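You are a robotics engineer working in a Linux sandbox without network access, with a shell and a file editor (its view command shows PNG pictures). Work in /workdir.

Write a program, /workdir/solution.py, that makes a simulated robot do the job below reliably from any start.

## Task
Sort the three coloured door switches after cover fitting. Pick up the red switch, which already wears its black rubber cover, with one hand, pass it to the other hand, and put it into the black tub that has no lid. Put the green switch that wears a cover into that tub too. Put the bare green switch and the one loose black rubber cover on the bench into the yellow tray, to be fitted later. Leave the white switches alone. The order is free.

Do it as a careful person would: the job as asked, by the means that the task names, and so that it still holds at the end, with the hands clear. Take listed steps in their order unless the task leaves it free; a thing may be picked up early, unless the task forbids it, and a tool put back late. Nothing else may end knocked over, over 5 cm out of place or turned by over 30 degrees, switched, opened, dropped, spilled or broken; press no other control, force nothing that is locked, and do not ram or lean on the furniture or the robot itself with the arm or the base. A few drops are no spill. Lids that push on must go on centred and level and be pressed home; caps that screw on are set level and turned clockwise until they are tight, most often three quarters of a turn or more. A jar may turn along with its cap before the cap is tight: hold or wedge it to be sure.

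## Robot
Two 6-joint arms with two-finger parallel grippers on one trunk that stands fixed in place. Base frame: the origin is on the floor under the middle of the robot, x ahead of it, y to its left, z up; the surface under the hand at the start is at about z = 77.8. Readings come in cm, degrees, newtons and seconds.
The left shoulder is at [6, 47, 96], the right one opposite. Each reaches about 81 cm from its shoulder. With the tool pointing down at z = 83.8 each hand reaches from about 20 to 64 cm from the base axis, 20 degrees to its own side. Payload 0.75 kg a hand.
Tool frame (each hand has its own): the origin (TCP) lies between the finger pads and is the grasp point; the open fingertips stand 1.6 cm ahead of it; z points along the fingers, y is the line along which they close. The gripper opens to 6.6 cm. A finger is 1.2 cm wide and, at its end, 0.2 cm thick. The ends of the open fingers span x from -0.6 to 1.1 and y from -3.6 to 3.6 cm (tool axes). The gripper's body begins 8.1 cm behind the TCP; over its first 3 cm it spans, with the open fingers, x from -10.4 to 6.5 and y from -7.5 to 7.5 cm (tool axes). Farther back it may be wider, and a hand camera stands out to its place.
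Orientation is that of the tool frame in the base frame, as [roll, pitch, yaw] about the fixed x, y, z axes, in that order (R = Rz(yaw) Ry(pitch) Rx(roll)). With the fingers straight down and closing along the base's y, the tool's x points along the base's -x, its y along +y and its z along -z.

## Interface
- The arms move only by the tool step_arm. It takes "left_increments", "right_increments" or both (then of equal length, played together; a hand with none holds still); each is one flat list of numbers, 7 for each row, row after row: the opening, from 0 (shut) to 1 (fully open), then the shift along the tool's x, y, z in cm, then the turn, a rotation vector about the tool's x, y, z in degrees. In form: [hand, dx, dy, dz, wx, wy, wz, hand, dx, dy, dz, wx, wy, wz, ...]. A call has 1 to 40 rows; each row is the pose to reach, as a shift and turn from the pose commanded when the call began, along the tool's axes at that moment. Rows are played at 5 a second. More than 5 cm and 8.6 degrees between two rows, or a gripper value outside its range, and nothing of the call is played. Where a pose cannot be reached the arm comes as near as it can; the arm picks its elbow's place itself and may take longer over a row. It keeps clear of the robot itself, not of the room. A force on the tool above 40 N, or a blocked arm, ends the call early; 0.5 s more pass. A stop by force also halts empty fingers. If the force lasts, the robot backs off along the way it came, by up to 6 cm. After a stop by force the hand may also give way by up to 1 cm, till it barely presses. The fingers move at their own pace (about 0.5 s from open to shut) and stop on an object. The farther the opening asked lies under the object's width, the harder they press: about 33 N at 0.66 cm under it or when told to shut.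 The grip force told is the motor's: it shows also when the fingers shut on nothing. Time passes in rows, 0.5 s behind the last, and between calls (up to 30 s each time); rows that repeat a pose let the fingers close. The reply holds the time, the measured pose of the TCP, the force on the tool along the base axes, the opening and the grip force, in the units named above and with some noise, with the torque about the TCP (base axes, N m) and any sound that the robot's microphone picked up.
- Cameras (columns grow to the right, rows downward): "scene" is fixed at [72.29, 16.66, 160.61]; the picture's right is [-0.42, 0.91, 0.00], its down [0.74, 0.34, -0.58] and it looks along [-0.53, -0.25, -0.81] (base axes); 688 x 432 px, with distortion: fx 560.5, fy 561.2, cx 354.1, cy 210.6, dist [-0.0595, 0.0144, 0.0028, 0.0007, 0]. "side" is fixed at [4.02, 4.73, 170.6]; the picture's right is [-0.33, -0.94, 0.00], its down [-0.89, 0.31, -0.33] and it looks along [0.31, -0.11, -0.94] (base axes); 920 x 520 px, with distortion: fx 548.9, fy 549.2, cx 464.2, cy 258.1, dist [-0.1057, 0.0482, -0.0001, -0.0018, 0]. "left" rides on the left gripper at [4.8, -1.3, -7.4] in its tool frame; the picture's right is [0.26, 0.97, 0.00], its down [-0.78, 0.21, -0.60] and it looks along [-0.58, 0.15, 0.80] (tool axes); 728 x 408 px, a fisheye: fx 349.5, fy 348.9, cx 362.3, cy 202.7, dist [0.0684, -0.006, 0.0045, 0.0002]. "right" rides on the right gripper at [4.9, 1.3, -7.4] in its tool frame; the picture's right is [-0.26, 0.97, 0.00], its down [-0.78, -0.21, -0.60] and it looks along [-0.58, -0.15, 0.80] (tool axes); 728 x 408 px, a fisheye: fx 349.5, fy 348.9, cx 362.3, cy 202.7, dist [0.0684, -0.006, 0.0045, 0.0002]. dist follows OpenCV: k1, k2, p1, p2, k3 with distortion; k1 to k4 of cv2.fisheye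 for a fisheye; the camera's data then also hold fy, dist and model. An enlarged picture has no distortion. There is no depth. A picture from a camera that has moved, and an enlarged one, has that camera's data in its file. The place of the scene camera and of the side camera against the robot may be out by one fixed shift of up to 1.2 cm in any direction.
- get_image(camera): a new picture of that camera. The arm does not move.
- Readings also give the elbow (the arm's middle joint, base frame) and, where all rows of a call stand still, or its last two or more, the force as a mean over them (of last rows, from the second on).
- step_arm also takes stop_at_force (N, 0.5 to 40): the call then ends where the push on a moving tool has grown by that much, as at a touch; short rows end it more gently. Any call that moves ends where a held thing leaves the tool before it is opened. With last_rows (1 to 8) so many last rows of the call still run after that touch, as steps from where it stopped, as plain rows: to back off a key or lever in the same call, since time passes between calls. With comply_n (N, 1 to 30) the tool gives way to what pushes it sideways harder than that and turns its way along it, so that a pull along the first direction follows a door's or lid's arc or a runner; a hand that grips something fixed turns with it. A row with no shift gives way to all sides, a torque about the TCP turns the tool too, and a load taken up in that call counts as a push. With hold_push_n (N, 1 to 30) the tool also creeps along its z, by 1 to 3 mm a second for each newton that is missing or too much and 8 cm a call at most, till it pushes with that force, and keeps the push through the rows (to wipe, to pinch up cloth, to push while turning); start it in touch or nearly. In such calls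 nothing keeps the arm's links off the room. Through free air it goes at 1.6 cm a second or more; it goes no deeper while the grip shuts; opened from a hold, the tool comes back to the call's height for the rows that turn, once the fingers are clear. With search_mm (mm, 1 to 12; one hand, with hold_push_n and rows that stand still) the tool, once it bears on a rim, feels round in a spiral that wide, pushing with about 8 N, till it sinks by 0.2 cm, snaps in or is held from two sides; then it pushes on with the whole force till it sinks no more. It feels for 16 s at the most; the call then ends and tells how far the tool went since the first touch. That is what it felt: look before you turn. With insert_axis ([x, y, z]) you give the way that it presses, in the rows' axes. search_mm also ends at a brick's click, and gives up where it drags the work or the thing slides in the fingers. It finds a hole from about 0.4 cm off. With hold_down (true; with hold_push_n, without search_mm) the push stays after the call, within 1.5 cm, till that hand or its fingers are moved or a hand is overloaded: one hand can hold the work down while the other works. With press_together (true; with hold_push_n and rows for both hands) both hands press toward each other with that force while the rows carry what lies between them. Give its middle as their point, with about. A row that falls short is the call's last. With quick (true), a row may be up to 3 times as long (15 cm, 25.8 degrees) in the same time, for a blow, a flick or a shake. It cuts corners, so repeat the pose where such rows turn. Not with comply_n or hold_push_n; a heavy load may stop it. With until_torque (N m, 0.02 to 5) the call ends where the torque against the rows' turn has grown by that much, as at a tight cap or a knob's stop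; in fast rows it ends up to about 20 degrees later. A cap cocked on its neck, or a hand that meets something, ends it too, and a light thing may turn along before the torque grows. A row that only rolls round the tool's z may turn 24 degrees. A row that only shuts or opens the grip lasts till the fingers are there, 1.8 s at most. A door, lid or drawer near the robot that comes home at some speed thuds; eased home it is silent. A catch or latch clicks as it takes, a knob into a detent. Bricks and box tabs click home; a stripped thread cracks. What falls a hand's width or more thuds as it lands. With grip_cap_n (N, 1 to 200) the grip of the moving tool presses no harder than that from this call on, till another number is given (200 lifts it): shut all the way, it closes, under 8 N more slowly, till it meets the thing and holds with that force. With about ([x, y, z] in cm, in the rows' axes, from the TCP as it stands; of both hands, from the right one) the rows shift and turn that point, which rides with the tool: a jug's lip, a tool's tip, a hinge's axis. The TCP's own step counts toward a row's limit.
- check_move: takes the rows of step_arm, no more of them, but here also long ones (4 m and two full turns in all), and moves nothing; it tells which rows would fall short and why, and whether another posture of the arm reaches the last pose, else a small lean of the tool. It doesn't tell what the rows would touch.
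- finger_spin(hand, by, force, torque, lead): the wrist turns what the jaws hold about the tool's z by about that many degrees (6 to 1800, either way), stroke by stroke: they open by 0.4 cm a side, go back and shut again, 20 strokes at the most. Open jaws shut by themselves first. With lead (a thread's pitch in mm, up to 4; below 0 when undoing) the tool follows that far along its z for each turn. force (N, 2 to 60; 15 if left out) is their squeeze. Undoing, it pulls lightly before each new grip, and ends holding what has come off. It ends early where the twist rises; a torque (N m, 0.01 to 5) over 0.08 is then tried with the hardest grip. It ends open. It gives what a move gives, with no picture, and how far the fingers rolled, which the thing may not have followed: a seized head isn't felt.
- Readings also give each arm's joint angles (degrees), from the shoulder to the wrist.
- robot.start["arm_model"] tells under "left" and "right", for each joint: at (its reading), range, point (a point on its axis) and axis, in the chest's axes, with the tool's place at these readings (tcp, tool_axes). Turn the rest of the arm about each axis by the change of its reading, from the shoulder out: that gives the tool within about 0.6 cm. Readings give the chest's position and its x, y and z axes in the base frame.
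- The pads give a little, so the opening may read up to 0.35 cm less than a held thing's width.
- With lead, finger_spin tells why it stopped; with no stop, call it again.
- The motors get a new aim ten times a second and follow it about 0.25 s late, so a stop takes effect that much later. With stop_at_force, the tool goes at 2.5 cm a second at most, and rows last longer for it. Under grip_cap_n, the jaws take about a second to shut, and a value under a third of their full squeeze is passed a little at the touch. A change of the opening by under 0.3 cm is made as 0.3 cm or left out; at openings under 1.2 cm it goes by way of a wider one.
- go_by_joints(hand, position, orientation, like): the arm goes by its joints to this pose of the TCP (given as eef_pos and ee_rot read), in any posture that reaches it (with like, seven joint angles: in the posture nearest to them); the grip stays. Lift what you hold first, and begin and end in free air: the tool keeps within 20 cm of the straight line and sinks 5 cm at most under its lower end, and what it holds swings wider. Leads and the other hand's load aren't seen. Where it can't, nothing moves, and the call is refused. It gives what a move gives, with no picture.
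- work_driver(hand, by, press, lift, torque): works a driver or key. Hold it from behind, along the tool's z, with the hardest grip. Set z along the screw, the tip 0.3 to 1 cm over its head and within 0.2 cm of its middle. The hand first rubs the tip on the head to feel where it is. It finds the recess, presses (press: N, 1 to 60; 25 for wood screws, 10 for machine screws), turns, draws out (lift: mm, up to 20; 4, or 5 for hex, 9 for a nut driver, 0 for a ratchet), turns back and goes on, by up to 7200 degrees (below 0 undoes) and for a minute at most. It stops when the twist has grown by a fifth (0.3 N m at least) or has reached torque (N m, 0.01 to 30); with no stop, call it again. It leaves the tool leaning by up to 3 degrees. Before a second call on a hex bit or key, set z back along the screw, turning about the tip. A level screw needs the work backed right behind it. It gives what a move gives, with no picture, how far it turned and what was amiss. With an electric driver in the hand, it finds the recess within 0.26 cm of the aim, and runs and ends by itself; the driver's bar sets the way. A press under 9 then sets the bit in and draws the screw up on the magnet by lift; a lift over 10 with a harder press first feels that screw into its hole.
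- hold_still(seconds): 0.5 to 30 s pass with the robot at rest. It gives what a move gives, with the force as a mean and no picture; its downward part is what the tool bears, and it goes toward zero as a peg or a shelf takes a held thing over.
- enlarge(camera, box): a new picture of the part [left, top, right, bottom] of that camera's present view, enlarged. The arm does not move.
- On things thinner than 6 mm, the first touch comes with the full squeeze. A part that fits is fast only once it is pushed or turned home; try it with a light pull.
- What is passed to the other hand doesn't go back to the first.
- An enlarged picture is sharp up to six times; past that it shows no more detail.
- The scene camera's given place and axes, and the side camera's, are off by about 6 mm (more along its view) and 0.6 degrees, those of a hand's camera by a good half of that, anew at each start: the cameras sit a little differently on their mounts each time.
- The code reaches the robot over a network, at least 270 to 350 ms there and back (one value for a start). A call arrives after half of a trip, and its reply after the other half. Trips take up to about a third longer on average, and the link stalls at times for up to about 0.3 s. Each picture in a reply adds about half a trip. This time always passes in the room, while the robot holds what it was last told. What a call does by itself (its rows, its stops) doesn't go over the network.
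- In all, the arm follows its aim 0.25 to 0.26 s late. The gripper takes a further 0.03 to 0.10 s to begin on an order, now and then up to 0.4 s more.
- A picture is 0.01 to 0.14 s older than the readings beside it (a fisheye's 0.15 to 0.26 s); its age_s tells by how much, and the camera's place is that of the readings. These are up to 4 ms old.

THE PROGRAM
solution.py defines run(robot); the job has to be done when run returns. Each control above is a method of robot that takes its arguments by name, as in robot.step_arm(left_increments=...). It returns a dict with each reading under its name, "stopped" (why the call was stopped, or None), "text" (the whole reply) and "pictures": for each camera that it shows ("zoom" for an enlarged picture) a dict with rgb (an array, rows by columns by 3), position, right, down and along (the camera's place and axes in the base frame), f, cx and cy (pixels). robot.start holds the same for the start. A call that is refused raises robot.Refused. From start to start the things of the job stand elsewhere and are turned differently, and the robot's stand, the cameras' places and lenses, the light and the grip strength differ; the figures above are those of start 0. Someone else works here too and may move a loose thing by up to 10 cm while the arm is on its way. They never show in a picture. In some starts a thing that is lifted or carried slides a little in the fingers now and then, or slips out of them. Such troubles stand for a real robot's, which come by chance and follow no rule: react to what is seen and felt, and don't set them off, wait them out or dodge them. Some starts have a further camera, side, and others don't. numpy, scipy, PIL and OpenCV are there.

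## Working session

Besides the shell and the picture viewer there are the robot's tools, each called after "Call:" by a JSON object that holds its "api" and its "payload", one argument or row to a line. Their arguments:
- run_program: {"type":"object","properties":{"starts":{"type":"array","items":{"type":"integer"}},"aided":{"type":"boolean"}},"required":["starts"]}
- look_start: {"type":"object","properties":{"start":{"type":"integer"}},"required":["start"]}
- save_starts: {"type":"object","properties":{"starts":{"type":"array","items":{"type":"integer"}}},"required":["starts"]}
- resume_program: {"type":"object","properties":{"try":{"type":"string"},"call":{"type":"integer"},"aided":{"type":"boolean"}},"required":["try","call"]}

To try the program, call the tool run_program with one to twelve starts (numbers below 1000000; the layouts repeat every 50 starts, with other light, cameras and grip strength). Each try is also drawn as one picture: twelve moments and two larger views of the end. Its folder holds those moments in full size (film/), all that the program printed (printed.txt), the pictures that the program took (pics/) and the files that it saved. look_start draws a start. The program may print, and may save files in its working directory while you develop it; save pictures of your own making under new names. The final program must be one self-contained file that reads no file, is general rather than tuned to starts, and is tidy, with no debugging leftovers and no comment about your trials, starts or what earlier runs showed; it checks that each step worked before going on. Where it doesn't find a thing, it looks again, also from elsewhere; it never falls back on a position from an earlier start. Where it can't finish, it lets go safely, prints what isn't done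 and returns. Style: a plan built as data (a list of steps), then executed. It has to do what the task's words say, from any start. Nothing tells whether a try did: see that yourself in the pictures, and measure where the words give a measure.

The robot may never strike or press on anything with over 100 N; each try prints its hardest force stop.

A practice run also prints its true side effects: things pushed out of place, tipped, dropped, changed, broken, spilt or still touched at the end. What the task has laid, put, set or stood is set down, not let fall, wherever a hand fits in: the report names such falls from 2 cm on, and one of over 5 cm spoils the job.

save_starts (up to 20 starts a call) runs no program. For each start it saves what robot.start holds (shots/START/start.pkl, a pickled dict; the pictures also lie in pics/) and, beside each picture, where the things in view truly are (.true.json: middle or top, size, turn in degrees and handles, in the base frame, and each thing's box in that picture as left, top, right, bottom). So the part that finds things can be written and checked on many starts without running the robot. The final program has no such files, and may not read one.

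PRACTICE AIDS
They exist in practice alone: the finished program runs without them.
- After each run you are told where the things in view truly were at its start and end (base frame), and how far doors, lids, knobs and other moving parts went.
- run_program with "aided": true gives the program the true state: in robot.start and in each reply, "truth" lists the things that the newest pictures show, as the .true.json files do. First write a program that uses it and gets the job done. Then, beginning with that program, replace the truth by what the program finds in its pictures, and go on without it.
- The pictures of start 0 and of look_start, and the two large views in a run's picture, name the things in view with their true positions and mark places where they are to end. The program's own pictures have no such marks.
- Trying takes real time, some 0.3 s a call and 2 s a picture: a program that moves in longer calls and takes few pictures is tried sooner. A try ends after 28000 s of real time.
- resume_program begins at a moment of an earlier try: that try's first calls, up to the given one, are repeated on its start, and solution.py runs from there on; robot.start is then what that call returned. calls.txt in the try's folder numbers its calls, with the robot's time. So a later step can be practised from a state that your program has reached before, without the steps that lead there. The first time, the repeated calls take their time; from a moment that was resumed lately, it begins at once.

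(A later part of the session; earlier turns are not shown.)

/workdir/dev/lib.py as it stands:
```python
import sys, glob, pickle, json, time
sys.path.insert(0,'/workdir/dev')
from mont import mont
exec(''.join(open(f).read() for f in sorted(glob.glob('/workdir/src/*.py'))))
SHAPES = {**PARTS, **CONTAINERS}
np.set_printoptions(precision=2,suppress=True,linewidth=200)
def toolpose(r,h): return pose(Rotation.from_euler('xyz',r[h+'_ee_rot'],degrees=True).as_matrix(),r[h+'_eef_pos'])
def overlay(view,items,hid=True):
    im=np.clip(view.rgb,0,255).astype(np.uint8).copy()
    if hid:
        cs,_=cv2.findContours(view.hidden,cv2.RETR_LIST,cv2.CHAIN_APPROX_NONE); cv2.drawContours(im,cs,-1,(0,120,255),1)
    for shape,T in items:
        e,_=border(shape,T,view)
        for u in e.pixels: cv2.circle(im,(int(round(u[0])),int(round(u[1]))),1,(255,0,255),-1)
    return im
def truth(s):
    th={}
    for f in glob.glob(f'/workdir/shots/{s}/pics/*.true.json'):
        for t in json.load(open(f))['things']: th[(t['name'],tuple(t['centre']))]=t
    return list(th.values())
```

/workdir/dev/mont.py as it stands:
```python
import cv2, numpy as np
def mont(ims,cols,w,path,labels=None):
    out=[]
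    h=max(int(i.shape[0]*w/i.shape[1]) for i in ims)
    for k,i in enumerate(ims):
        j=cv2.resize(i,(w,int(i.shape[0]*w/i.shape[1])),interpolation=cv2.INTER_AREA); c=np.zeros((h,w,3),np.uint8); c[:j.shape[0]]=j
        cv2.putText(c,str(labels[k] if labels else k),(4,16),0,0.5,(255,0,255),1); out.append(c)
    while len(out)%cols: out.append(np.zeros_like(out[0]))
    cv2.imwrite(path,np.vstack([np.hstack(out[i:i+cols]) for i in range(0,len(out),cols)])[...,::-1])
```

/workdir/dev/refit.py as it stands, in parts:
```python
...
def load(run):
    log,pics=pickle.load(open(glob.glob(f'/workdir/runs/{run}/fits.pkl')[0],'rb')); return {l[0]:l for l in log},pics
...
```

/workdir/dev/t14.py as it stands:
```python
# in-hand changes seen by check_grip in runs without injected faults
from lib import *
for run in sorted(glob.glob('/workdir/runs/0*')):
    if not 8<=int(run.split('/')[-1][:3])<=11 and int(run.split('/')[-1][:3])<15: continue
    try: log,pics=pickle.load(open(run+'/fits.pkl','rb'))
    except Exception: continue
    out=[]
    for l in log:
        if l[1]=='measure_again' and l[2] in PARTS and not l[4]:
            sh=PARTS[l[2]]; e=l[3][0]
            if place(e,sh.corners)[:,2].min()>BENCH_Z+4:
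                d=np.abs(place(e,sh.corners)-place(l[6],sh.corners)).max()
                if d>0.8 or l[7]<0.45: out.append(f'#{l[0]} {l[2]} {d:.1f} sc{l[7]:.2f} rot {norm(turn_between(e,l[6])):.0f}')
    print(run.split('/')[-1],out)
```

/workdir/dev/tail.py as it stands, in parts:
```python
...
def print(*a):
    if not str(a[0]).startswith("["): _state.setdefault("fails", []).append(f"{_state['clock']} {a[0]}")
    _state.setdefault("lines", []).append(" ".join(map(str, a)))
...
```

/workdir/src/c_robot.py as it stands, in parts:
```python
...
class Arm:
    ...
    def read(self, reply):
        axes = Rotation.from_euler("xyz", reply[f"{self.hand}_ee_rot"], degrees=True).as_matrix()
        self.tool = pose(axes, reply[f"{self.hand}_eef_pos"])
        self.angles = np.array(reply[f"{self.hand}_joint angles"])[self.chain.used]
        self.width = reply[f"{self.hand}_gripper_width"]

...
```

Call:
{"api": "run_program", "payload": {
  "starts": [127,1028,20029,330,4431,55532,633,7734,88835,936,10037,238]
}}

```text
start 127: the program ran to its end; ended at 376 s after 185 calls; force stops 0; side effects: none; picture: runs/015_start127/film.png
truly, at the start (base frame, cm): red master switch middle [41.1, -18.4, 78.9], turned -90.0 degrees; upper black tub middle [50.5, 0.9, 81.1], turned -90.0 degrees; green master switch middle [50.1, -16.4, 78.9], turned -90.0 degrees; green master switch middle [36.2, 10.6, 78.6], turned -90.0 degrees; yellow rework tray middle [41.8, 26.7, 80.0], turned 22.0 degrees; rubber cover middle [35.0, 0.6, 78.6], turned -90.0 degrees; switch plunger middle [34.3, 12.0, 78.7], slid to 0.0 (shut 0.0, open 0.8); cover's boot middle [35.0, 2.0, 79.6], slid to 0.0 (shut 0.0, open 0.4); cover's boot middle [38.4, -17.0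, 78.9], slid to 0.0 (shut 0.0, open 0.4); rubber cover middle [39.4, -18.4, 78.9], turned -90.0 degrees; cover's boot middle [47.4, -15.0, 78.9], slid to 0.0 (shut 0.0, open 0.4); rubber cover middle [48.4, -16.4, 78.9], turned -90.0 degrees
truly, at the end (base frame, cm): red master switch middle [50.4, 3.0, 80.6], turned -92.0 degrees; upper black tub middle [50.3, 0.7, 81.1], turned -89.0 degrees; green master switch middle [45.1, 1.3, 79.2], turned 106.0 degrees; green master switch middle [39.7, 24.4, 79.0], turned -161.0 degrees; yellow rework tray middle [41.9, 26.4, 80.0], turned 21.0 degrees; rubber cover middle [44.9, 27.4, 79.0], turned -88.0 degrees; switch plunger middle [40.3, 26.8, 79.1], slid to 0.0 (shut 0.0, open 0.8); cover's boot middle [44.9, 28.8, 80.0], slid to 0.0 (shut 0.0, open 0.4); bare door switch middle [60.4, -36.8, 79.8], turned -52.0 degrees; switch plunger middle [61.5, -32.6, 78.9], slid to 0.0 (shut 0.0, open 0.8); bare door switch middle [62.5, -35.1, 78.8], turned 169.0 degrees; bare door switch middle [63.7, -31.7, 78.8], turned 75.0 degrees; bare door switch middle [64.9, -28.7, 80.8], turned 90.0 degrees; bare door switch middle [64.2, -33.1, 80.2], turned -103.0 degrees; bare door switch middle [63.3, -27.1, 78.8], turned 70.0 degrees; bare door switch middle [64.8, -40.1, 80.5], turned -63.0 degrees
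truly, parts that move: switch plunger slides from 0 (shut) to 8 (open) mm: 0 at the start, 0 to 0.1 on the way, 0 at the end; cover's boot slides from 0 (shut) to 4 (open) mm: 0 at the start, 0 to 0.3 on the way, 0 at the end
369.0 All four parts are sorted.

start 1028: the program ran to its end; ended at 368 s after 181 calls; force stops 0; side effects: none; picture: runs/015_start1028/film.png
truly, at the start (base frame, cm): red master switch middle [36.1, -23.4, 78.9], turned -90.0 degrees; upper black tub middle [45.5, -4.1, 81.1], turned -90.0 degrees; green master switch middle [45.1, -21.4, 78.9], turned -90.0 degrees; green master switch middle [31.2, 5.6, 78.6], turned -90.0 degrees; yellow rework tray middle [41.9, 25.7, 80.0], turned -80.0 degrees; rubber cover middle [30.0, -4.4, 78.6], turned -90.0 degrees; switch plunger middle [29.3, 7.0, 78.7], slid to 0.0 (shut 0.0, open 0.8); cover's boot middle [30.0, -3.0, 79.6], slid to 0.0 (shut 0.0, open 0.4); cover's boot middle [33.4, -22.0, 78.9], slid to 0.0 (shut 0.0, open 0.4); rubber cover middle [34.4, -23.4, 78.9], turned -90.0 degrees; rubber cover middle [43.4, -21.4, 78.9], turned -90.0 degrees
truly, at the end (base frame, cm): red master switch middle [46.9, -3.6, 79.2], turned -62.0 degrees; upper black tub middle [45.3, -4.3, 81.1], turned -90.0 degrees; green master switch middle [43.9, -4.1, 79.1], turned -93.0 degrees; green master switch middle [41.7, 22.1, 79.0], turned -98.0 degrees; yellow rework tray middle [41.9, 25.5, 80.0], turned -80.0 degrees; rubber cover middle [42.6, 28.5, 79.0], turned 1.0 degrees; cover's boot middle [41.2, 28.5, 80.0], slid to 0.0 (shut 0.0, open 0.4); switch plunger middle [40.0, 23.7, 79.1], slid to 0.0 (shut 0.0, open 0.8); bare door switch middle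 [55.4, -41.9, 79.8], turned -52.0 degrees; bare door switch middle [58.7, -36.8, 78.8], turned 75.0 degrees; bare door switch middle [59.9, -33.8, 80.8], turned 90.0 degrees; bare door switch middle [58.3, -32.1, 78.8], turned 70.0 degrees; bare door switch middle [57.5, -40.2, 78.8], turned 169.0 degrees; bare door switch middle [59.2, -38.1, 80.2], turned -103.0 degrees; bare door switch middle [61.0, -38.0, 81.3], turned 101.0 degrees; cover's boot middle [44.9, -4.3, 81.5], slid to 0.0 (shut 0.0, open 0.4)
truly, parts that move: switch plunger slides from 0 (shut) to 8 (open) mm: 0 at the start, 0 to 0.1 on the way, 0 at the end; cover's boot slides from 0 (shut) to 4 (open) mm: 0 at the start, 0 to 0 on the way, 0 at the end
362.2 All four parts are sorted.

start 20029: the program ran to its end; ended at 356 s after 184 calls; force stops 0; side effects: none; picture: runs/015_start20029/film.png
truly, at the start (base frame, cm): red master switch middle [36.1, -23.4, 78.9], turned -90.0 degrees; upper black tub middle [45.5, -4.1, 81.1], turned -90.0 degrees; green master switch middle [45.1, -21.4, 78.9], turned -90.0 degrees; green master switch middle [31.2, 5.6, 78.6], turned -90.0 degrees; yellow rework tray middle [43.0, 25.3, 80.0], turned -108.0 degrees; rubber cover middle [30.0, -4.4, 78.6], turned -90.0 degrees; cover's boot middle [33.4, -22.0, 78.9], slid to 0.0 (shut 0.0, open 0.4); switch plunger middle [29.3, 7.0, 78.7], slid to 0.0 (shut 0.0, open 0.8); rubber cover middle [34.4, -23.4, 78.9], turned -90.0 degrees; cover's boot middle [30.0, -3.0, 79.6], slid to 0.0 (shut 0.0, open 0.4); cover's boot middle [42.4, -20.0, 78.9], slid to 0.0 (shut 0.0, open 0.4); rubber cover middle [43.4, -21.4, 78.9], turned -90.0 degrees; bare door switch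 middle [58.3, -32.1, 78.8], turned 70.0 degrees; bare door switch middle [59.9, -33.8, 80.8], turned 90.0 degrees; bare door switch middle [61.2, -29.7, 78.8], turned -75.0 degrees; switch plunger middle [56.5, -37.6, 78.9], slid to 0.0 (shut 0.0, open 0.8)
truly, at the end (base frame, cm): red master switch middle [46.8, -2.3, 79.1], turned -75.0 degrees; upper black tub middle [45.5, -4.1, 81.1], turned -90.0 degrees; green master switch middle [43.4, -3.6, 79.3], turned -94.0 degrees; green master switch middle [41.9, 21.9, 79.0], turned -124.0 degrees; yellow rework tray middle [42.7, 25.3, 80.0], turned -108.0 degrees; rubber cover middle [44.1, 27.9, 79.0], turned 179.0 degrees; switch plunger middle [41.0, 24.2, 79.1], slid to 0.0 (shut 0.0, open 0.8); cover's boot middle [45.4, 27.8, 80.0], slid to 0.0 (shut 0.0, open 0.4); bare door switch middle [55.4, -41.9, 79.8], turned -52.0 degrees; switch plunger middle [56.5, -37.6, 78.9], slid to 0.0 (shut 0.0, open 0.8); bare door switch middle [58.7, -36.8, 78.8], turned 75.0 degrees; bare door switch middle [59.9, -33.8, 80.8], turned 90.0 degrees; bare door switch middle [57.5, -40.2, 78.8], turned 169.0 degrees; bare door switch middle [58.3, -32.1, 78.8], turned 70.0 degrees; bare door switch middle [59.2, -38.1, 80.2], turned -103.0 degrees; bare door switch middle [61.0, -38.0, 81.3], turned 101.0 degrees
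truly, parts that move: cover's boot slides from 0 (shut) to 4 (open) mm: 0 at the start, 0 to 0 on the way, 0 at the end; switch plunger slides from 0 (shut) to 8 (open) mm: 0 at the start, 0 to 0.1 on the way, 0 at the end
349.9 All four parts are sorted.

start 330: the program ran to its end; ended at 390 s after 187 calls; force stops 0; side effects: none; picture: runs/015_start330/film.png
truly, at the start (base frame, cm): red master switch middle [36.1, -23.4, 78.9], turned -90.0 degrees; upper black tub middle [45.5, -4.1, 81.1], turned -90.0 degrees; green master switch middle [45.1, -21.4, 78.9], turned -90.0 degrees; green master switch middle [31.2, 5.6, 78.6], turned -90.0 degrees; yellow rework tray middle [34.8, 19.0, 80.0], turned -101.0 degrees; rubber cover middle [30.0, -4.4, 78.6], turned -90.0 degrees; switch plunger middle [29.3, 7.0, 78.7], slid to 0.0 (shut 0.0, open 0.8); cover's boot middle [33.4, -22.0, 78.9], slid to 0.0 (shut 0.0, open 0.4); rubber cover middle [34.4, -23.4, 78.9], turned -90.0 degrees; cover's boot middle [30.0, -3.0, 79.6], slid to 0.0 (shut 0.0, open 0.4); cover's boot middle [42.4, -20.0, 78.9], slid to 0.0 (shut 0.0, open 0.4); rubber cover middle [43.4, -21.4, 78.9], turned -90.0 degrees; bare door switch middle [58.3, -32.1, 78.8], turned 70.0 degrees; bare door switch middle [59.9, -33.7, 80.8], turned 90.0 degrees; bare door switch middle [61.2, -29.7, 78.8], turned -75.0 degrees; bare door switch middle [62.0, -31.5, 80.1], turned 102.0 degrees
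truly, at the end (base frame, cm): red master switch middle [44.6, -2.2, 80.1], turned -39.0 degrees; upper black tub middle [45.5, -3.9, 81.1], turned -90.0 degrees; green master switch middle [41.9, -5.0, 79.2], turned 180.0 degrees; green master switch middle [34.4, 16.4, 79.0], turned -93.0 degrees; yellow rework tray middle [35.0, 19.1, 80.0], turned -101.0 degrees; rubber cover middle [35.6, 22.4, 79.0], turned 0.0 degrees; cover's boot middle [34.2, 22.4, 80.0], slid to 0.0 (shut 0.0, open 0.4); switch plunger middle [32.5, 17.9, 79.1], slid to 0.0 (shut 0.0, open 0.8); bare door switch middle [55.4, -41.8, 79.8], turned -52.0 degrees; bare door switch middle [58.7, -36.7, 78.8], turned 75.0 degrees; bare door switch middle [59.9, -33.7, 80.8], turned 90.0 degrees; bare door switch middle [57.5, -40.1, 78.8], turned 169.0 degrees; bare door switch middle [58.3, -32.1, 78.8], turned 70.0 degrees; bare door switch middle [59.2, -38.1, 80.2], turned -103.0 degrees; bare door switch middle [61.0, -37.9, 81.3], turned 101.0 degrees; bare door switch middle [59.8, -45.1, 80.5], turned -63.0 degrees
truly, parts that move: switch plunger slides from 0 (shut) to 8 (open) mm: 0 at the start, 0 to 0.1 on the way, 0 at the end; cover's boot slides from 0 (shut) to 4 (open) mm: 0 at the start, 0 to 0.2 on the way, 0 at the end
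383.0 All four parts are sorted.

start 4431: the program ran to its end; ended at 356 s after 184 calls; force stops 0; side effects: none; picture: runs/015_start4431/film.png
truly, at the start (base frame, cm): red master switch middle [36.1, -18.4, 78.9], turned -90.0 degrees; upper black tub middle [45.5, 0.9, 81.1], turned -90.0 degrees; green master switch middle [45.1, -16.4, 78.9], turned -90.0 degrees; green master switch middle [31.2, 10.6, 78.6], turned -90.0 degrees; yellow rework tray middle [42.8, 29.3, 80.2], turned 5.0 degrees; rubber cover middle [30.0, 0.6, 78.6], turned -90.0 degrees; switch plunger middle [29.3, 12.0, 78.7], slid to 0.0 (shut 0.0, open 0.8); cover's boot middle [33.4, -17.0, 78.9], slid to 0.0 (shut 0.0, open 0.4); rubber cover middle [34.4, -18.4, 78.9], turned -90.0 degrees; cover's boot middle [42.4, -15.0, 78.9], slid to 0.0 (shut 0.0, open 0.4); cover's boot middle [30.0, 2.0, 79.6], slid to 0.0 (shut 0.0, open 0.4); rubber cover middle [43.4, -16.4, 78.9], turned -90.0 degrees; bare door switch middle [58.3, -27.1, 78.8], turned 70.0 degrees; bare door switch middle [59.9, -28.7, 80.8], turned 90.0 degrees; bare door switch middle [61.2, -24.7, 78.8], turned -75.0 degrees; switch plunger middle [56.5, -32.6, 78.9], slid to 0.0 (shut 0.0, open 0.8)
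truly, at the end (base frame, cm): red master switch middle [49.4, 5.0, 80.6], turned -29.0 degrees; upper black tub middle [45.3, 0.9, 81.1], turned -90.0 degrees; green master switch middle [45.1, 0.7, 79.3], turned -91.0 degrees; green master switch middle [40.6, 30.6, 79.1], turned -179.0 degrees; yellow rework tray middle [42.7, 29.4, 80.1], turned 4.0 degrees; rubber cover middle [46.5, 30.7, 79.1], turned -85.0 degrees; switch plunger middle [41.9, 32.5, 79.2], slid to 0.0 (shut 0.0, open 0.8); cover's boot middle [46.4, 32.1, 80.1], slid to 0.0 (shut 0.0, open 0.4); bare door switch middle [55.4, -36.8, 79.8], turned -52.0 degrees; switch plunger middle [56.5, -32.6, 78.9], slid to 0.0 (shut 0.0, open 0.8); bare door switch middle [57.5, -35.1, 78.8], turned 169.0 degrees; bare door switch middle [58.7, -31.7, 78.8], turned 75.0 degrees; bare door switch middle [59.9, -28.7, 80.8], turned 90.0 degrees; bare door switch middle [59.2, -33.1, 80.2], turned -103.0 degrees; bare door switch middle [59.8, -40.1, 80.5], turned -63.0 degrees; bare door switch middle [58.3, -27.1, 78.8], turned 70.0 degrees
truly, parts that move: switch plunger slides from 0 (shut) to 8 (open) mm: 0 at the start, 0 to 0.1 on the way, 0 at the end; cover's boot slides from 0 (shut) to 4 (open) mm: 0 at the start, 0 to 0.3 on the way, 0 at the end
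350.5 All four parts are sorted.

start 55532: the program ran to its end; ended at 392 s after 199 calls; force stops 0; side effects: none; picture: runs/015_start55532/film.png
truly, at the start (base frame, cm): red master switch middle [36.1, -13.4, 78.9], turned -90.0 degrees; upper black tub middle [45.5, 5.9, 81.1], turned -90.0 degrees; green master switch middle [45.1, -11.4, 78.9], turned -90.0 degrees; green master switch middle [31.2, 15.6, 78.6], turned -90.0 degrees; yellow rework tray middle [40.8, 31.4, 80.0], turned 8.0 degrees; rubber cover middle [30.0, 5.6, 78.6], turned -90.0 degrees; cover's boot middle [33.4, -12.0, 78.9], slid to 0.0 (shut 0.0, open 0.4); rubber cover middle [34.4, -13.4, 78.9], turned -90.0 degrees; cover's boot middle [30.0, 7.0, 79.6], slid to 0.0 (shut 0.0, open 0.4); rubber cover middle [43.4, -11.4, 78.9], turned -90.0 degrees; switch plunger middle [29.3, 17.0, 78.7], slid to 0.0 (shut 0.0, open 0.8); bare door switch middle [58.3, -22.1, 78.8], turned 70.0 degrees; bare door switch middle [59.9, -23.7, 80.8], turned 90.0 degrees; bare door switch middle [61.2, -19.7, 78.8], turned -75.0 degrees; bare door switch middle [62.0, -21.5, 80.1], turned 102.0 degrees; bare door switch middle [58.7, -26.7, 78.8], turned 75.0 degrees
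truly, at the end (base frame, cm): red master switch middle [45.7, 9.9, 79.1], turned -9.0 degrees; upper black tub middle [45.5, 5.7, 81.1], turned -90.0 degrees; green master switch middle [41.8, 5.0, 79.0], turned 102.0 degrees; green master switch middle [38.1, 31.0, 79.0], turned -152.0 degrees; yellow rework tray middle [40.6, 31.4, 80.0], turned 9.0 degrees; rubber cover middle [43.7, 33.3, 79.0], turned -116.0 degrees; switch plunger middle [38.4, 33.4, 79.1], slid to 0.0 (shut 0.0, open 0.8); cover's boot middle [44.3, 34.6, 80.0], slid to 0.0 (shut 0.0, open 0.4); bare door switch middle [55.4, -31.8, 79.8], turned -52.0 degrees; bare door switch middle [57.5, -30.1, 78.8], turned 169.0 degrees; bare door switch middle [59.8, -35.1, 80.5], turned -63.0 degrees; bare door switch middle [58.7, -26.7, 78.8], turned 75.0 degrees; switch plunger middle [59.9, -36.9, 79.7], slid to 0.0 (shut 0.0, open 0.8); bare door switch middle [62.2, -33.7, 81.1], turned -64.0 degrees; bare door switch middle [62.1, -32.8, 83.2], turned 157.0 degrees; bare door switch middle [59.2, -28.1, 80.2], turned -103.0 degrees
truly, parts that move: cover's boot slides from 0 (shut) to 4 (open) mm: 0 at the start, 0 to 0 on the way, 0 at the end; switch plunger slides from 0 (shut) to 8 (open) mm: 0 at the start, 0 to 0.1 on the way, 0 at the end
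383.6 All four parts are sorted.

start 633: the program ran to its end; ended at 365 s after 185 calls; force stops 0; side effects: none; picture: runs/015_start633/film.png
truly, at the start (base frame, cm): red master switch middle [36.1, -23.4, 78.9], turned -90.0 degrees; upper black tub middle [45.5, -4.1, 81.1], turned -90.0 degrees; green master switch middle [45.1, -21.4, 78.9], turned -90.0 degrees; green master switch middle [31.2, 5.6, 78.6], turned -90.0 degrees; yellow rework tray middle [44.7, 22.1, 80.2], turned -2.0 degrees; rubber cover middle [30.0, -4.4, 78.6], turned -90.0 degrees; switch plunger middle [29.3, 7.0, 78.7], slid to 0.0 (shut 0.0, open 0.8); cover's boot middle [30.0, -3.0, 79.6], slid to 0.0 (shut 0.0, open 0.4); cover's boot middle [33.4, -22.0, 78.9], slid to 0.0 (shut 0.0, open 0.4); rubber cover middle [34.4, -23.4, 78.9], turned -90.0 degrees; cover's boot middle [42.4, -20.0, 78.9], slid to 0.0 (shut 0.0, open 0.4); rubber cover middle [43.4, -21.4, 78.9], turned -90.0 degrees
truly, at the end (base frame, cm): red master switch middle [45.9, -2.5, 79.1], turned -47.0 degrees; upper black tub middle [45.8, -4.2, 81.1], turned -90.0 degrees; green master switch middle [42.3, -5.7, 79.2], turned 179.0 degrees; green master switch middle [47.1, 21.8, 79.1], turned 1.0 degrees; yellow rework tray middle [44.7, 22.0, 80.2], turned -2.0 degrees; rubber cover middle [41.2, 21.1, 79.0], turned -96.0 degrees; cover's boot middle [41.4, 22.5, 80.1], slid to 0.0 (shut 0.0, open 0.4); switch plunger middle [45.7, 19.8, 79.3], slid to 0.0 (shut 0.0, open 0.8); bare door switch middle [55.4, -41.9, 79.8], turned -52.0 degrees; bare door switch middle [58.7, -36.8, 78.8], turned 75.0 degrees; bare door switch middle [59.9, -33.8, 80.8], turned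 90.0 degrees; bare door switch middle [58.3, -32.1, 78.8], turned 70.0 degrees; bare door switch middle [57.5, -40.2, 78.8], turned 169.0 degrees; bare door switch middle [59.2, -38.1, 80.2], turned -103.0 degrees; bare door switch middle [61.0, -38.0, 81.3], turned 101.0 degrees; cover's boot middle [44.8, -3.7, 81.7], slid to 0.0 (shut 0.0, open 0.4)
truly, parts that move: switch plunger slides from 0 (shut) to 8 (open) mm: 0 at the start, 0 to 0.1 on the way, 0 at the end; cover's boot slides from 0 (shut) to 4 (open) mm: 0 at the start, 0 to 0 on the way, 0 at the end
359.3 All four parts are sorted.

start 7734: the program ran to its end; ended at 361 s after 184 calls; force stops 0; side effects: none; picture: runs/015_start7734/film.png
truly, at the start (base frame, cm): red master switch middle [36.1, -13.4, 78.9], turned -90.0 degrees; upper black tub middle [45.5, 5.9, 81.1], turned -90.0 degrees; green master switch middle [45.1, -11.4, 78.9], turned -90.0 degrees; green master switch middle [31.2, 15.6, 78.6], turned -90.0 degrees; yellow rework tray middle [41.0, 32.7, 80.0], turned 147.0 degrees; rubber cover middle [30.0, 5.6, 78.6], turned -90.0 degrees; cover's boot middle [33.4, -12.0, 78.9], slid to 0.0 (shut 0.0, open 0.4); rubber cover middle [34.4, -13.4, 78.9], turned -90.0 degrees; cover's boot middle [42.4, -10.0, 78.9], slid to 0.0 (shut 0.0, open 0.4); rubber cover middle [43.4, -11.4, 78.9], turned -90.0 degrees; cover's boot middle [30.0, 7.0, 79.6], slid to 0.0 (shut 0.0, open 0.4); switch plunger middle [29.3, 17.0, 78.7], slid to 0.0 (shut 0.0, open 0.8); bare door switch middle [58.3, -22.1, 78.8], turned 70.0 degrees; bare door switch middle [59.9, -23.8, 80.8], turned 90.0 degrees; switch plunger middle [56.5, -27.6, 78.9], slid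 to 0.0 (shut 0.0, open 0.8); bare door switch middle [61.2, -19.7, 78.8], turned -75.0 degrees
truly, at the end (base frame, cm): red master switch middle [45.0, 7.6, 79.1], turned -46.0 degrees; upper black tub middle [44.9, 5.5, 81.1], turned -89.0 degrees; green master switch middle [40.3, 5.6, 79.0], turned 111.0 degrees; green master switch middle [43.3, 30.1, 79.0], turned -36.0 degrees; yellow rework tray middle [41.1, 32.9, 80.0], turned 147.0 degrees; rubber cover middle [38.5, 34.3, 79.0], turned -121.0 degrees; cover's boot middle [39.2, 35.5, 80.0], slid to 0.0 (shut 0.0, open 0.4); switch plunger middle [41.1, 29.3, 79.1], slid to 0.0 (shut 0.0, open 0.8); bare door switch middle [55.4, -31.9, 79.8], turned -52.0 degrees; switch plunger middle [56.5, -27.6, 78.9], slid to 0.0 (shut 0.0, open 0.8); bare door switch middle [57.5, -30.2, 78.8], turned 169.0 degrees; switch plunger middle [58.5, -32.4, 78.9], slid to 0.0 (shut 0.0, open 0.8); switch plunger middle [60.5, -31.6, 81.1], slid to 0.01 (shut 0.0, open 0.8); bare door switch middle [58.7, -26.8, 78.8], turned 75.0 degrees; bare door switch middle [59.8, -35.1, 80.5], turned -63.0 degrees; switch plunger middle [59.9, -36.9, 79.7], slid to 0.0 (shut 0.0, open 0.8)
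truly, parts that move: cover's boot slides from 0 (shut) to 4 (open) mm: 0 at the start, 0 to 0 on the way, 0 at the end; switch plunger slides from 0 (shut) to 8 (open) mm: 0 at the start, 0 to 0.1 on the way, 0 at the end
355.1 All four parts are sorted.

start 88835: the program ran to its end; ended at 411 s after 207 calls; force stops 0; side effects: none; picture: runs/015_start88835/film.png
truly, at the start (base frame, cm): red master switch middle [36.1, -18.4, 78.9], turned -90.0 degrees; upper black tub middle [45.5, 0.9, 81.1], turned -90.0 degrees; green master switch middle [45.1, -16.4, 78.9], turned -90.0 degrees; green master switch middle [31.2, 10.6, 78.6], turned -90.0 degrees; yellow rework tray middle [34.1, 22.7, 80.0], turned 19.0 degrees; rubber cover middle [30.0, 0.6, 78.6], turned -90.0 degrees; switch plunger middle [29.3, 12.0, 78.7], slid to 0.0 (shut 0.0, open 0.8); cover's boot middle [30.0, 2.0, 79.6], slid to 0.0 (shut 0.0, open 0.4); cover's boot middle [33.4, -17.0, 78.9], slid to 0.0 (shut 0.0, open 0.4); rubber cover middle [34.4, -18.4, 78.9], turned -90.0 degrees; rubber cover middle [43.4, -16.4, 78.9], turned -90.0 degrees
truly, at the end (base frame, cm): red master switch middle [48.3, 5.4, 80.2], turned -27.0 degrees; upper black tub middle [45.4, 1.0, 81.1], turned -90.0 degrees; green master switch middle [45.0, 0.7, 79.1], turned -94.0 degrees; green master switch middle [38.1, 22.5, 79.0], turned -70.0 degrees; yellow rework tray middle [34.4, 22.2, 80.0], turned 19.0 degrees; rubber cover middle [31.0, 21.6, 79.0], turned -100.0 degrees; cover's boot middle [31.3, 23.0, 80.0], slid to 0.0 (shut 0.0, open 0.4); switch plunger middle [35.8, 23.1, 79.1], slid to 0.0 (shut 0.0, open 0.8); bare door switch middle [55.4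, -36.8, 79.8], turned -52.0 degrees; bare door switch middle [57.5, -35.1, 78.8], turned 169.0 degrees; bare door switch middle [58.7, -31.7, 78.8], turned 75.0 degrees; bare door switch middle [59.9, -28.7, 80.8], turned 90.0 degrees; bare door switch middle [59.2, -33.1, 80.2], turned -103.0 degrees; bare door switch middle [58.3, -27.1, 78.8], turned 70.0 degrees; bare door switch middle [59.8, -40.1, 80.5], turned -63.0 degrees; bare door switch middle [62.1, -37.8, 83.2], turned 157.0 degrees
truly, parts that move: switch plunger slides from 0 (shut) to 8 (open) mm: 0 at the start, 0 to 0.1 on the way, 0 at the end; cover's boot slides from 0 (shut) to 4 (open) mm: 0 at the start, 0 to 0.2 on the way, 0 at the end
404.1 All four parts are sorted.

start 936: the program ran to its end; ended at 400 s after 203 calls; force stops 0; side effects: none; picture: runs/015_start936/film.png
truly, at the start (base frame, cm): red master switch middle [36.1, -18.4, 78.9], turned -90.0 degrees; upper black tub middle [45.5, 0.9, 81.1], turned -90.0 degrees; green master switch middle [45.1, -16.4, 78.9], turned -90.0 degrees; green master switch middle [31.2, 10.6, 78.6], turned -90.0 degrees; yellow rework tray middle [44.5, 33.4, 80.2], turned -129.0 degrees; rubber cover middle [30.0, 0.6, 78.6], turned -90.0 degrees; cover's boot middle [33.4, -17.0, 78.9], slid to 0.0 (shut 0.0, open 0.4); rubber cover middle [34.4, -18.4, 78.9], turned -90.0 degrees; cover's boot middle [42.4, -15.0, 78.9], slid to 0.0 (shut 0.0, open 0.4); cover's boot middle [30.0, 2.0, 79.6], slid to 0.0 (shut 0.0, open 0.4); rubber cover middle [43.4, -16.4, 78.9], turned -90.0 degrees; switch plunger middle [29.3, 12.0, 78.7], slid to 0.0 (shut 0.0, open 0.8); rubber cover middle [64.9, 38.9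, 79.2], turned -140.0 degrees; covered door switch middle [63.8, 40.2, 78.9], turned -140.0 degrees; covered door switch middle [63.8, 42.7, 79.9], turned -165.0 degrees; rubber cover middle [63.5, 44.1, 79.0], turned -165.0 degrees
truly, at the end (base frame, cm): red master switch middle [47.4, 1.4, 80.6], turned -91.0 degrees; upper black tub middle [45.6, 0.7, 81.1], turned -89.0 degrees; green master switch middle [43.7, 2.6, 79.3], turned -100.0 degrees; green master switch middle [43.9, 30.9, 79.1], turned -118.0 degrees; yellow rework tray middle [45.5, 33.8, 80.2], turned -130.0 degrees; rubber cover middle [47.2, 36.3, 79.1], turned -90.0 degrees; switch plunger middle [42.8, 33.0, 79.2], slid to 0.0 (shut 0.0, open 0.8); cover's boot middle [47.2, 37.7, 80.1], slid to 0.0 (shut 0.0, open 0.4); bare door switch middle [55.4, -36.9, 79.8], turned -52.0 degrees; bare door switch middle [57.5, -35.2, 78.8], turned 169.0 degrees; bare door switch middle [58.7, -31.8, 78.8], turned 75.0 degrees; bare door switch middle [59.2, -33.1, 80.2], turned -103.0 degrees; bare door switch middle [59.9, -28.8, 80.8], turned 90.0 degrees; bare door switch middle [59.8, -40.1, 80.5], turned -63.0 degrees; bare door switch middle [58.3, -27.1, 78.8], turned 70.0 degrees; bare door switch middle [62.1, -37.9, 83.2], turned 157.0 degrees
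truly, parts that move: cover's boot slides from 0 (shut) to 4 (open) mm: 0 at the start, 0 to 0.3 on the way, 0 at the end; switch plunger slides from 0 (shut) to 8 (open) mm: 0 at the start, 0 to 0.1 on the way, 0 at the end
95.8 pick loose cover: the left camera does not show the loose cover where it was seen
392.6 All four parts are sorted.

start 10037: the program ran to its end; ended at 387 s after 192 calls; force stops 0; side effects: none; picture: runs/015_start10037/film.png
truly, at the start (base frame, cm): red master switch middle [36.1, -13.4, 78.9], turned -90.0 degrees; upper black tub middle [45.5, 5.9, 81.1], turned -90.0 degrees; green master switch middle [45.1, -11.4, 78.9], turned -90.0 degrees; green master switch middle [31.2, 15.6, 78.6], turned -90.0 degrees; yellow rework tray middle [37.2, 35.1, 80.0], turned 14.0 degrees; rubber cover middle [30.0, 5.6, 78.6], turned -90.0 degrees; cover's boot middle [33.4, -12.0, 78.9], slid to 0.0 (shut 0.0, open 0.4); rubber cover middle [34.4, -13.4, 78.9], turned -90.0 degrees; cover's boot middle [42.4, -10.0, 78.9], slid to 0.0 (shut 0.0, open 0.4); rubber cover middle [43.4, -11.4, 78.9], turned -90.0 degrees; cover's boot middle [30.0, 7.0, 79.6], slid to 0.0 (shut 0.0, open 0.4); switch plunger middle [29.3, 17.0, 78.7], slid to 0.0 (shut 0.0, open 0.8); bare door switch middle [58.3, -22.1, 78.8], turned 70.0 degrees; bare door switch middle [59.9, -23.7, 80.8], turned 90.0 degrees; bare door switch middle [61.2, -19.7, 78.8], turned -75.0 degrees; bare door switch middle [62.0, -21.5, 80.1], turned 102.0 degrees
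truly, at the end (base frame, cm): red master switch middle [47.4, 8.6, 79.0], turned -78.0 degrees; upper black tub middle [45.5, 5.9, 81.1], turned -90.0 degrees; green master switch middle [40.6, 5.5, 79.2], turned 91.0 degrees; green master switch middle [36.0, 33.8, 79.0], turned -141.0 degrees; yellow rework tray middle [37.8, 35.0, 80.0], turned 14.0 degrees; rubber cover middle [40.8, 36.2, 79.0], turned -82.0 degrees; switch plunger middle [35.8, 36.2, 79.1], slid to 0.0 (shut 0.0, open 0.8); cover's boot middle [40.6, 37.6, 80.0], slid to 0.0 (shut 0.0, open 0.4); bare door switch middle [55.4, -31.8, 79.8], turned -52.0 degrees; bare door switch middle [57.5, -30.1, 78.8], turned 169.0 degrees; bare door switch middle [58.7, -26.7, 78.8], turned 75.0 degrees; bare door switch middle [59.8, -35.1, 80.5], turned -63.0 degrees; cover's boot middle [47.4, 8.0, 82.0], slid to 0.0 (shut 0.0, open 0.4); bare door switch middle [62.2, -33.7, 81.1], turned -64.0 degrees; bare door switch middle [62.1, -32.8, 83.2], turned 157.0 degrees; bare door switch middle [59.2, -28.1, 80.2], turned -103.0 degrees
truly, parts that move: cover's boot slides from 0 (shut) to 4 (open) mm: 0 at the start, 0 to 0.1 on the way, 0 at the end; switch plunger slides from 0 (shut) to 8 (open) mm: 0 at the start, 0 to 0.1 on the way, 0 at the end
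380.2 All four parts are sorted.

start 238: the program ran to its end; ended at 354 s after 182 calls; force stops 0; side effects: none; picture: runs/015_start238/film.png
truly, at the start (base frame, cm): red master switch middle [41.1, -18.4, 78.9], turned -90.0 degrees; upper black tub middle [50.5, 0.9, 81.1], turned -90.0 degrees; green master switch middle [50.1, -16.4, 78.9], turned -90.0 degrees; green master switch middle [36.2, 10.6, 78.6], turned -90.0 degrees; yellow rework tray middle [41.3, 28.9, 80.0], turned -92.0 degrees; rubber cover middle [35.0, 0.6, 78.6], turned -90.0 degrees; switch plunger middle [34.3, 12.0, 78.7], slid to 0.0 (shut 0.0, open 0.8); cover's boot middle [35.0, 2.0, 79.6], slid to 0.0 (shut 0.0, open 0.4); cover's boot middle [38.4, -17.0, 78.9], slid to 0.0 (shut 0.0, open 0.4); rubber cover middle [39.4, -18.4, 78.9], turned -90.0 degrees; cover's boot middle [47.4, -15.0, 78.9], slid to 0.0 (shut 0.0, open 0.4); rubber cover middle [48.4, -16.4, 78.9], turned -90.0 degrees
truly, at the end (base frame, cm): red master switch middle [48.9, 4.6, 79.1], turned -12.0 degrees; upper black tub middle [50.4, 1.0, 81.1], turned -90.0 degrees; green master switch middle [45.6, 0.9, 79.0], turned 90.0 degrees; green master switch middle [41.7, 26.1, 79.0], turned -90.0 degrees; yellow rework tray middle [41.0, 29.0, 80.0], turned -92.0 degrees; rubber cover middle [39.9, 32.4, 79.0], turned -176.0 degrees; cover's boot middle [41.3, 32.4, 80.0], slid to 0.0 (shut 0.0, open 0.4); switch plunger middle [39.7, 27.5, 79.1], slid to 0.0 (shut 0.0, open 0.8); bare door switch middle [60.4, -36.8, 79.8], turned -52.0 degrees; switch plunger middle [61.5, -32.6, 78.9], slid to 0.0 (shut 0.0, open 0.8); bare door switch middle [62.5, -35.1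, 78.8], turned 169.0 degrees; bare door switch middle [63.7, -31.7, 78.8], turned 75.0 degrees; cover's boot middle [48.1, 2.8, 81.4], slid to 0.0 (shut 0.0, open 0.4); bare door switch middle [64.9, -28.7, 80.8], turned 90.0 degrees; bare door switch middle [64.2, -33.1, 80.2], turned -103.0 degrees; bare door switch middle [63.3, -27.1, 78.8], turned 70.0 degrees
truly, parts that move: switch plunger slides from 0 (shut) to 8 (open) mm: 0 at the start, 0 to 0.1 on the way, 0 at the end; cover's boot slides from 0 (shut) to 4 (open) mm: 0 at the start, 0 to 0.1 on the way, 0 at the end
347.5 All four parts are sorted.
```

```bash
cd /workdir && sed -n '/pick loose cover/,/put loose cover/p' runs/015_start936/trace.txt | cut -c1-190 | head -30; python3 dev/t14.py | tail -12; cat > dev/t15.py <<'EOF'
from lib import *
import re
for run in sorted(glob.glob('/workdir/runs/'+sys.argv[1]+'*')):
    st,moves=pickle.load(open(run+'/moves.pkl','rb'))
    F=[(max(norm(r['left_ft_force']),norm(r['right_ft_force'])),r['clock']) for k,r in moves]
    t=open(run+'/trace.txt').read()
    sc=[(float(m[3]),m[0],m[2]) for m in re.findall(r'#(\d+) (measure_again) (.*?) sc ([\d.]+)',t)]
    print(run.split('/')[-1],'maxF %.0f at %.0f'%max(F),'min fit',min(sc),'calib',re.findall(r'calib \w+ ([\d.]+)',t),'sounds',len(re.findall('SOUND',t)),'gaps',re.findall(r'gap ([\d.]+)',t))
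EOF
python3 dev/t15.py 015
```

```text
[  83.8] ===== pick loose cover tray
[  83.8]    #19 rate tub sc 0.99 seen 1.00 at [45.04  0.25 80.97] moved [0. 0. 0.] rot [0. 0. 0.]
[  83.8]    #20 rate tray sc 0.89 seen 0.92 at [44.64 33.28 80.04] moved [0. 0. 0.] rot [0. 0. 0.]
[  83.8]    #21 measure_lying loose cover sc 0.68 seen 0.88 at [52.7  39.56 78.4 ] x [ 0.79 -0.51  0.35] y [ 0.28 -0.2  -0.94]
[  95.8]    #22 measure_lying loose cover sc 0.11 seen 1.00 at [52.04 40.81 78.99] x [ 0.74 -0.67 -0.  ] y [0.67 0.74 0.09]
pick loose cover: the left camera does not show the loose cover where it was seen
[ 100.5] ===== pick loose cover tray
[ 104.8]    #23 rate tub sc 0.99 seen 1.00 at [45.04  0.25 80.97] moved [0. 0. 0.] rot [0. 0. 0.]
[ 104.8]    #24 rate tray sc 0.91 seen 0.92 at [44.64 33.28 80.04] moved [0. 0. 0.] rot [0. 0. 0.]
[ 104.8]    #25 measure_lying loose cover sc 0.42 seen 0.99 at [ 33.76 -18.8   78.95] x [0.03 1.   0.02] y [-1.    0.03  0.01]
[ 104.8]    #26 measure_lying loose cover sc 0.45 seen 0.96 at [ 42.78 -16.82  78.96] x [0.03 1.   0.04] y [-1.    0.03 -0.  ]
[ 104.8]    #27 measure_lying loose cover sc 0.96 seen 1.00 at [30.66 -0.2  78.82] x [ 0.    1.   -0.01] y [0.02 0.01 1.  ]
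[ 119.3]    #28 measure_lying loose cover sc 0.98 seen 1.00 at [29.81  0.   78.83] x [ 0.03  1.   -0.01] y [0.03 0.01 1.  ]
[ 119.3]    #29 refine tub sc 0.94 seen 0.82 at [45.25 -0.22 81.07] moved [-0.11 -0.73  0.32] rot [-1. -1. -1.]
[ 119.3]    #30 refine tray sc 0.00 seen 0.00 at [45.47 33.17 79.8 ] moved [ 0.51 -0.37 -0.03] rot [ 0. -0.  0.]
[ 125.9]    left opening 4.1 -> 4.2 force 0.1 F [1.3, -5.4, -2.5] [0.0, 1.0, 0.6]
[ 134.9]    grasp left middle axis [0. 0. 1.] along [ 0. -1.  0.] q [ 62.67  46.57  68.73   1.7   64.98 -29.6 ]
[ 138.5]    left at [30.29 -0.42 85.61] err [ 0.32 -0.18  0.08] rot 0.9 F [-10.8, 18.6, -0.7]
[ 138.5]    #31 measure_again loose cover sc 0.98 seen 1.00 at [29.91  0.06 78.66] moved [ 0.1   0.06 -0.18] rot [1. 0. 0.]
[ 143.2]    left at [30.07 -0.4  81.98] err [ 0.08 -0.14  0.13] rot 0.2 F [-9.8, 19.2, 1.0]
[ 143.2]    #32 measure_again loose cover sc 0.97 seen 1.00 at [29.9   0.11 78.71] moved [-0.    0.05  0.05] rot [-0. -0.  0.]
[ 146.6]    left ease [29.85 -0.05 79.44] err [-0.06  0.14  0.04] rot 0.3 touch False F [6.6, -12.0, 10.9]
[ 146.6]    #33 measure_again loose cover sc 0.95 seen 1.00 at [29.89  0.12 78.7 ] moved [-0.02  0.   -0.01] rot [-0. -0.  0.]
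[ 151.5]    left opening 0.0 -> 2.19 force 16.5 F [-0.5, 4.9, 5.4] [-0.4, 0.6, 0.2]
[ 154.4]    #34 measure_again loose cover sc 0.87 seen 0.65 at [29.99  0.14 87.34] moved [ 0.1  -0.06  0.08] rot [ 0.  0. -0.]
[ 154.4] ===== put loose cover tray
[ 392.6] failures: ['95.8 pick loose cover: the left camera does not show the loose cover where it was seen', '392.6 All four parts are sorted.']
[ 392.6] calls 203 pics 80 cpu 39
015_start10037 ['#66 red switch 0.2 sc0.43 rot 2']
015_start1028 []
015_start127 []
015_start20029 []
015_start238 []
015_start330 []
015_start4431 []
015_start55532 []
015_start633 []
015_start7734 []
015_start88835 []
015_start936 []
015_start10037 maxF 30 at 75 min fit (0.43, '66', 'red switch') calib ['0.88', '0.90'] sounds 0 gaps ['2.5', '2.2', '1.5', '3.2']
015_start1028 maxF 28 at 337 min fit (0.63, '60', 'red switch') calib ['0.83', '0.91'] sounds 0 gaps ['2.7', '2.8', '1.8', '1.6']
015_start127 maxF 33 at 343 min fit (0.78, '13', 'bare green switch') calib ['0.84', '0.86'] sounds 1 gaps ['2.7', '2.7', '1.9', '2.2']
015_start20029 maxF 28 at 321 min fit (0.77, '67', 'red switch') calib ['0.83', '0.90'] sounds 0 gaps ['2.5', '2.4', '2.0', '1.7']
015_start238 maxF 33 at 321 min fit (0.75, '24', 'loose cover') calib ['0.80', '0.85'] sounds 0 gaps ['2.8', '2.8', '1.6', '2.1']
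015_start330 maxF 29 at 358 min fit (0.68, '65', 'red switch') calib ['0.81', '0.91'] sounds 1 gaps ['2.7', '2.1', '1.9', '1.2']
015_start4431 maxF 26 at 324 min fit (0.74, '43', 'covered green switch') calib ['0.78', '0.89'] sounds 1 gaps ['3.0', '2.5', '2.0', '2.0']
015_start55532 maxF 28 at 235 min fit (0.76, '73', 'red switch') calib ['0.84', '0.90'] sounds 0 gaps ['2.2', '1.9', '1.3', '2.2']
015_start633 maxF 29 at 333 min fit (0.74, '12', 'bare green switch') calib ['0.83', '0.88'] sounds 0 gaps ['2.6', '2.7', '1.8', '1.8']
015_start7734 maxF 26 at 208 min fit (0.7, '12', 'bare green switch') calib ['0.83', '0.92'] sounds 0 gaps ['2.7', '2.4', '1.8', '2.9']
015_start88835 maxF 29 at 256 min fit (0.64, '14', 'bare green switch') calib ['0.81', '0.90'] sounds 0 gaps ['2.4', '2.4', '1.8', '2.2']
015_start936 maxF 28 at 209 min fit (0.59, '53', 'covered green switch') calib ['0.94', '0.91'] sounds 1 gaps ['2.7', '1.9', '1.8', '2.3']
```

```bash
cd /workdir && python3 - <<'EOF'
import sys,cv2
sys.path.insert(0,'dev')
from mont import mont
L=[('015_start936',21),('015_start936',22),('015_start936',27),('015_start936',53),('015_start10037',65),('015_start10037',66),('015_start10037',67),('015_start1028',60)]
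mont([cv2.imread(f'runs/{r}/fit_{n:03d}.jpg')[...,::-1] for r,n in L],4,420,'view/a.png',[f'{r[4:]} {n}' for r,n in L])
EOF
grep -h -B3 SOUND runs/015_*/trace.txt | cut -c1-260; grep -n -B6 -A4 '#66 ' runs/015_start10037/trace.txt | cut -c1-200
```

```text
[ 349.8]    left ease [51.07  1.15 84.1 ] err [ 0.33 -0.    0.29] rot 0.5 touch False F [-19.5, 14.1, 1.9]
[ 353.0]    left ease [50.73  1.03 83.61] err [-0.01 -0.12  0.4 ] rot 0.5 touch True F [-11.0, 7.7, 4.4]
[ 354.5]    left ease [50.73  1.01 84.23] err [ 0.   -0.02  0.32] rot 0.6 touch False F [-4.9, 3.6, 0.0]
[ 356.2]    SOUND : [3.31, -48.39, 126.38]
--
[ 367.9]    left ease [47.61 -1.79 82.97] err [0.22 0.07 0.05] rot 1.2 touch False F [3.7, -4.1, 5.2]
[ 370.9]    left ease [47.5  -2.03 82.92] err [ 0.11 -0.17  0.6 ] rot 0.8 touch True F [-5.1, 7.9, 3.6]
[ 372.4]    left ease [47.34 -2.03 82.96] err [-0.16  0.   -0.26] rot 0.6 touch False F [2.0, -0.4, -6.0]
[ 374.4]    SOUND w: [3.41, -48.41, 126.4]
--
[ 333.7]    left ease [49.1   1.74 83.21] err [-0.09  0.05 -0.08] rot 0.2 touch False F [-3.6, 2.1, 4.4]
[ 336.5]    left ease [49.41  1.51 83.05] err [ 0.22 -0.18  0.36] rot 0.5 touch True F [-2.8, 1.8, 1.0]
[ 339.1]    left ease [49.27  1.65 83.11] err [-0.14  0.14 -0.24] rot 0.7 touch True F [4.2, -5.8, 0.4]
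[ 340.7]    SOUND w: [3.3, -48.4, 126.41]
--
[ 374.5]    left ease [47.66  0.14 83.29] err [-0.1  -0.07  0.04] rot 0.3 touch False F [3.7, -2.5, 6.7]
[ 377.6]    left ease [47.85  0.02 83.29] err [ 0.09 -0.19  0.64] rot 0.5 touch True F [-14.4, 11.5, 2.0]
[ 379.1]    left ease [47.81  0.24 83.35] err [-0.04  0.22 -0.24] rot 0.9 touch False F [15.9, -13.0, -7.5]
[ 380.9]    SOUND : [3.21, -48.5, 126.38]
129-[ 320.3]    #64 measure_again red switch sc 0.64 seen 0.87 at [29.63  0.03 89.63] moved [-0.08  0.11  0.01] rot [2. 0. 0.]
130-[ 322.5]    left ease [31.02  1.57 91.12] err [-0.03  0.1  -0.08] rot 0.2 touch False F [0.6, 0.7, -8.0]
131-[ 326.3]    left opening 0.0 -> 1.28 force 15.8 F [0.3, -1.2, 0.1] [-1.7, -1.8, 3.7]
132-[ 327.9]    right opening 2.0 -> 1.98 force 0.1 F [1.9, -1.3, 0.3] [-2.9, -4.0, 1.3]
133-[ 341.7]    #65 measure_again red switch sc 0.67 seen 0.67 at [29.68 -0.1  90.16] moved [ 0.03 -0.08  0.38] rot [-2.  2. -0.]
134-[ 341.7] ===== put red switch tub
135:[ 355.3]    #66 measure_again red switch sc 0.43 seen 0.64 at [47.53  5.44 89.15] moved [-0.09 -0.11 -0.03] rot [-1.  2.  1.]
136-[ 355.3]    #67 rate tub sc 0.77 seen 0.59 at [46.09  6.4  81.19] moved [0. 0. 0.] rot [0. 0. 0.]
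137-[ 355.3]    #68 refine tub sc 1.00 seen 0.42 at [45.72  5.62 80.79] moved [-0.09  0.01 -0.22] rot [-0. -1. -2.]
138-[ 355.3]    set_down [47.32  7.46 82.  ] z [ 0.15 -0.15 -0.98] q [ 43.63  44.74  67.98   0.38  55.25 133.39] gap 3.2
139-[ 362.3]    left ease [47.36  7.11 82.74] err [ 0.04 -0.35  0.14] rot 0.8 touch False F [-10.5, 11.5, 2.9]
```

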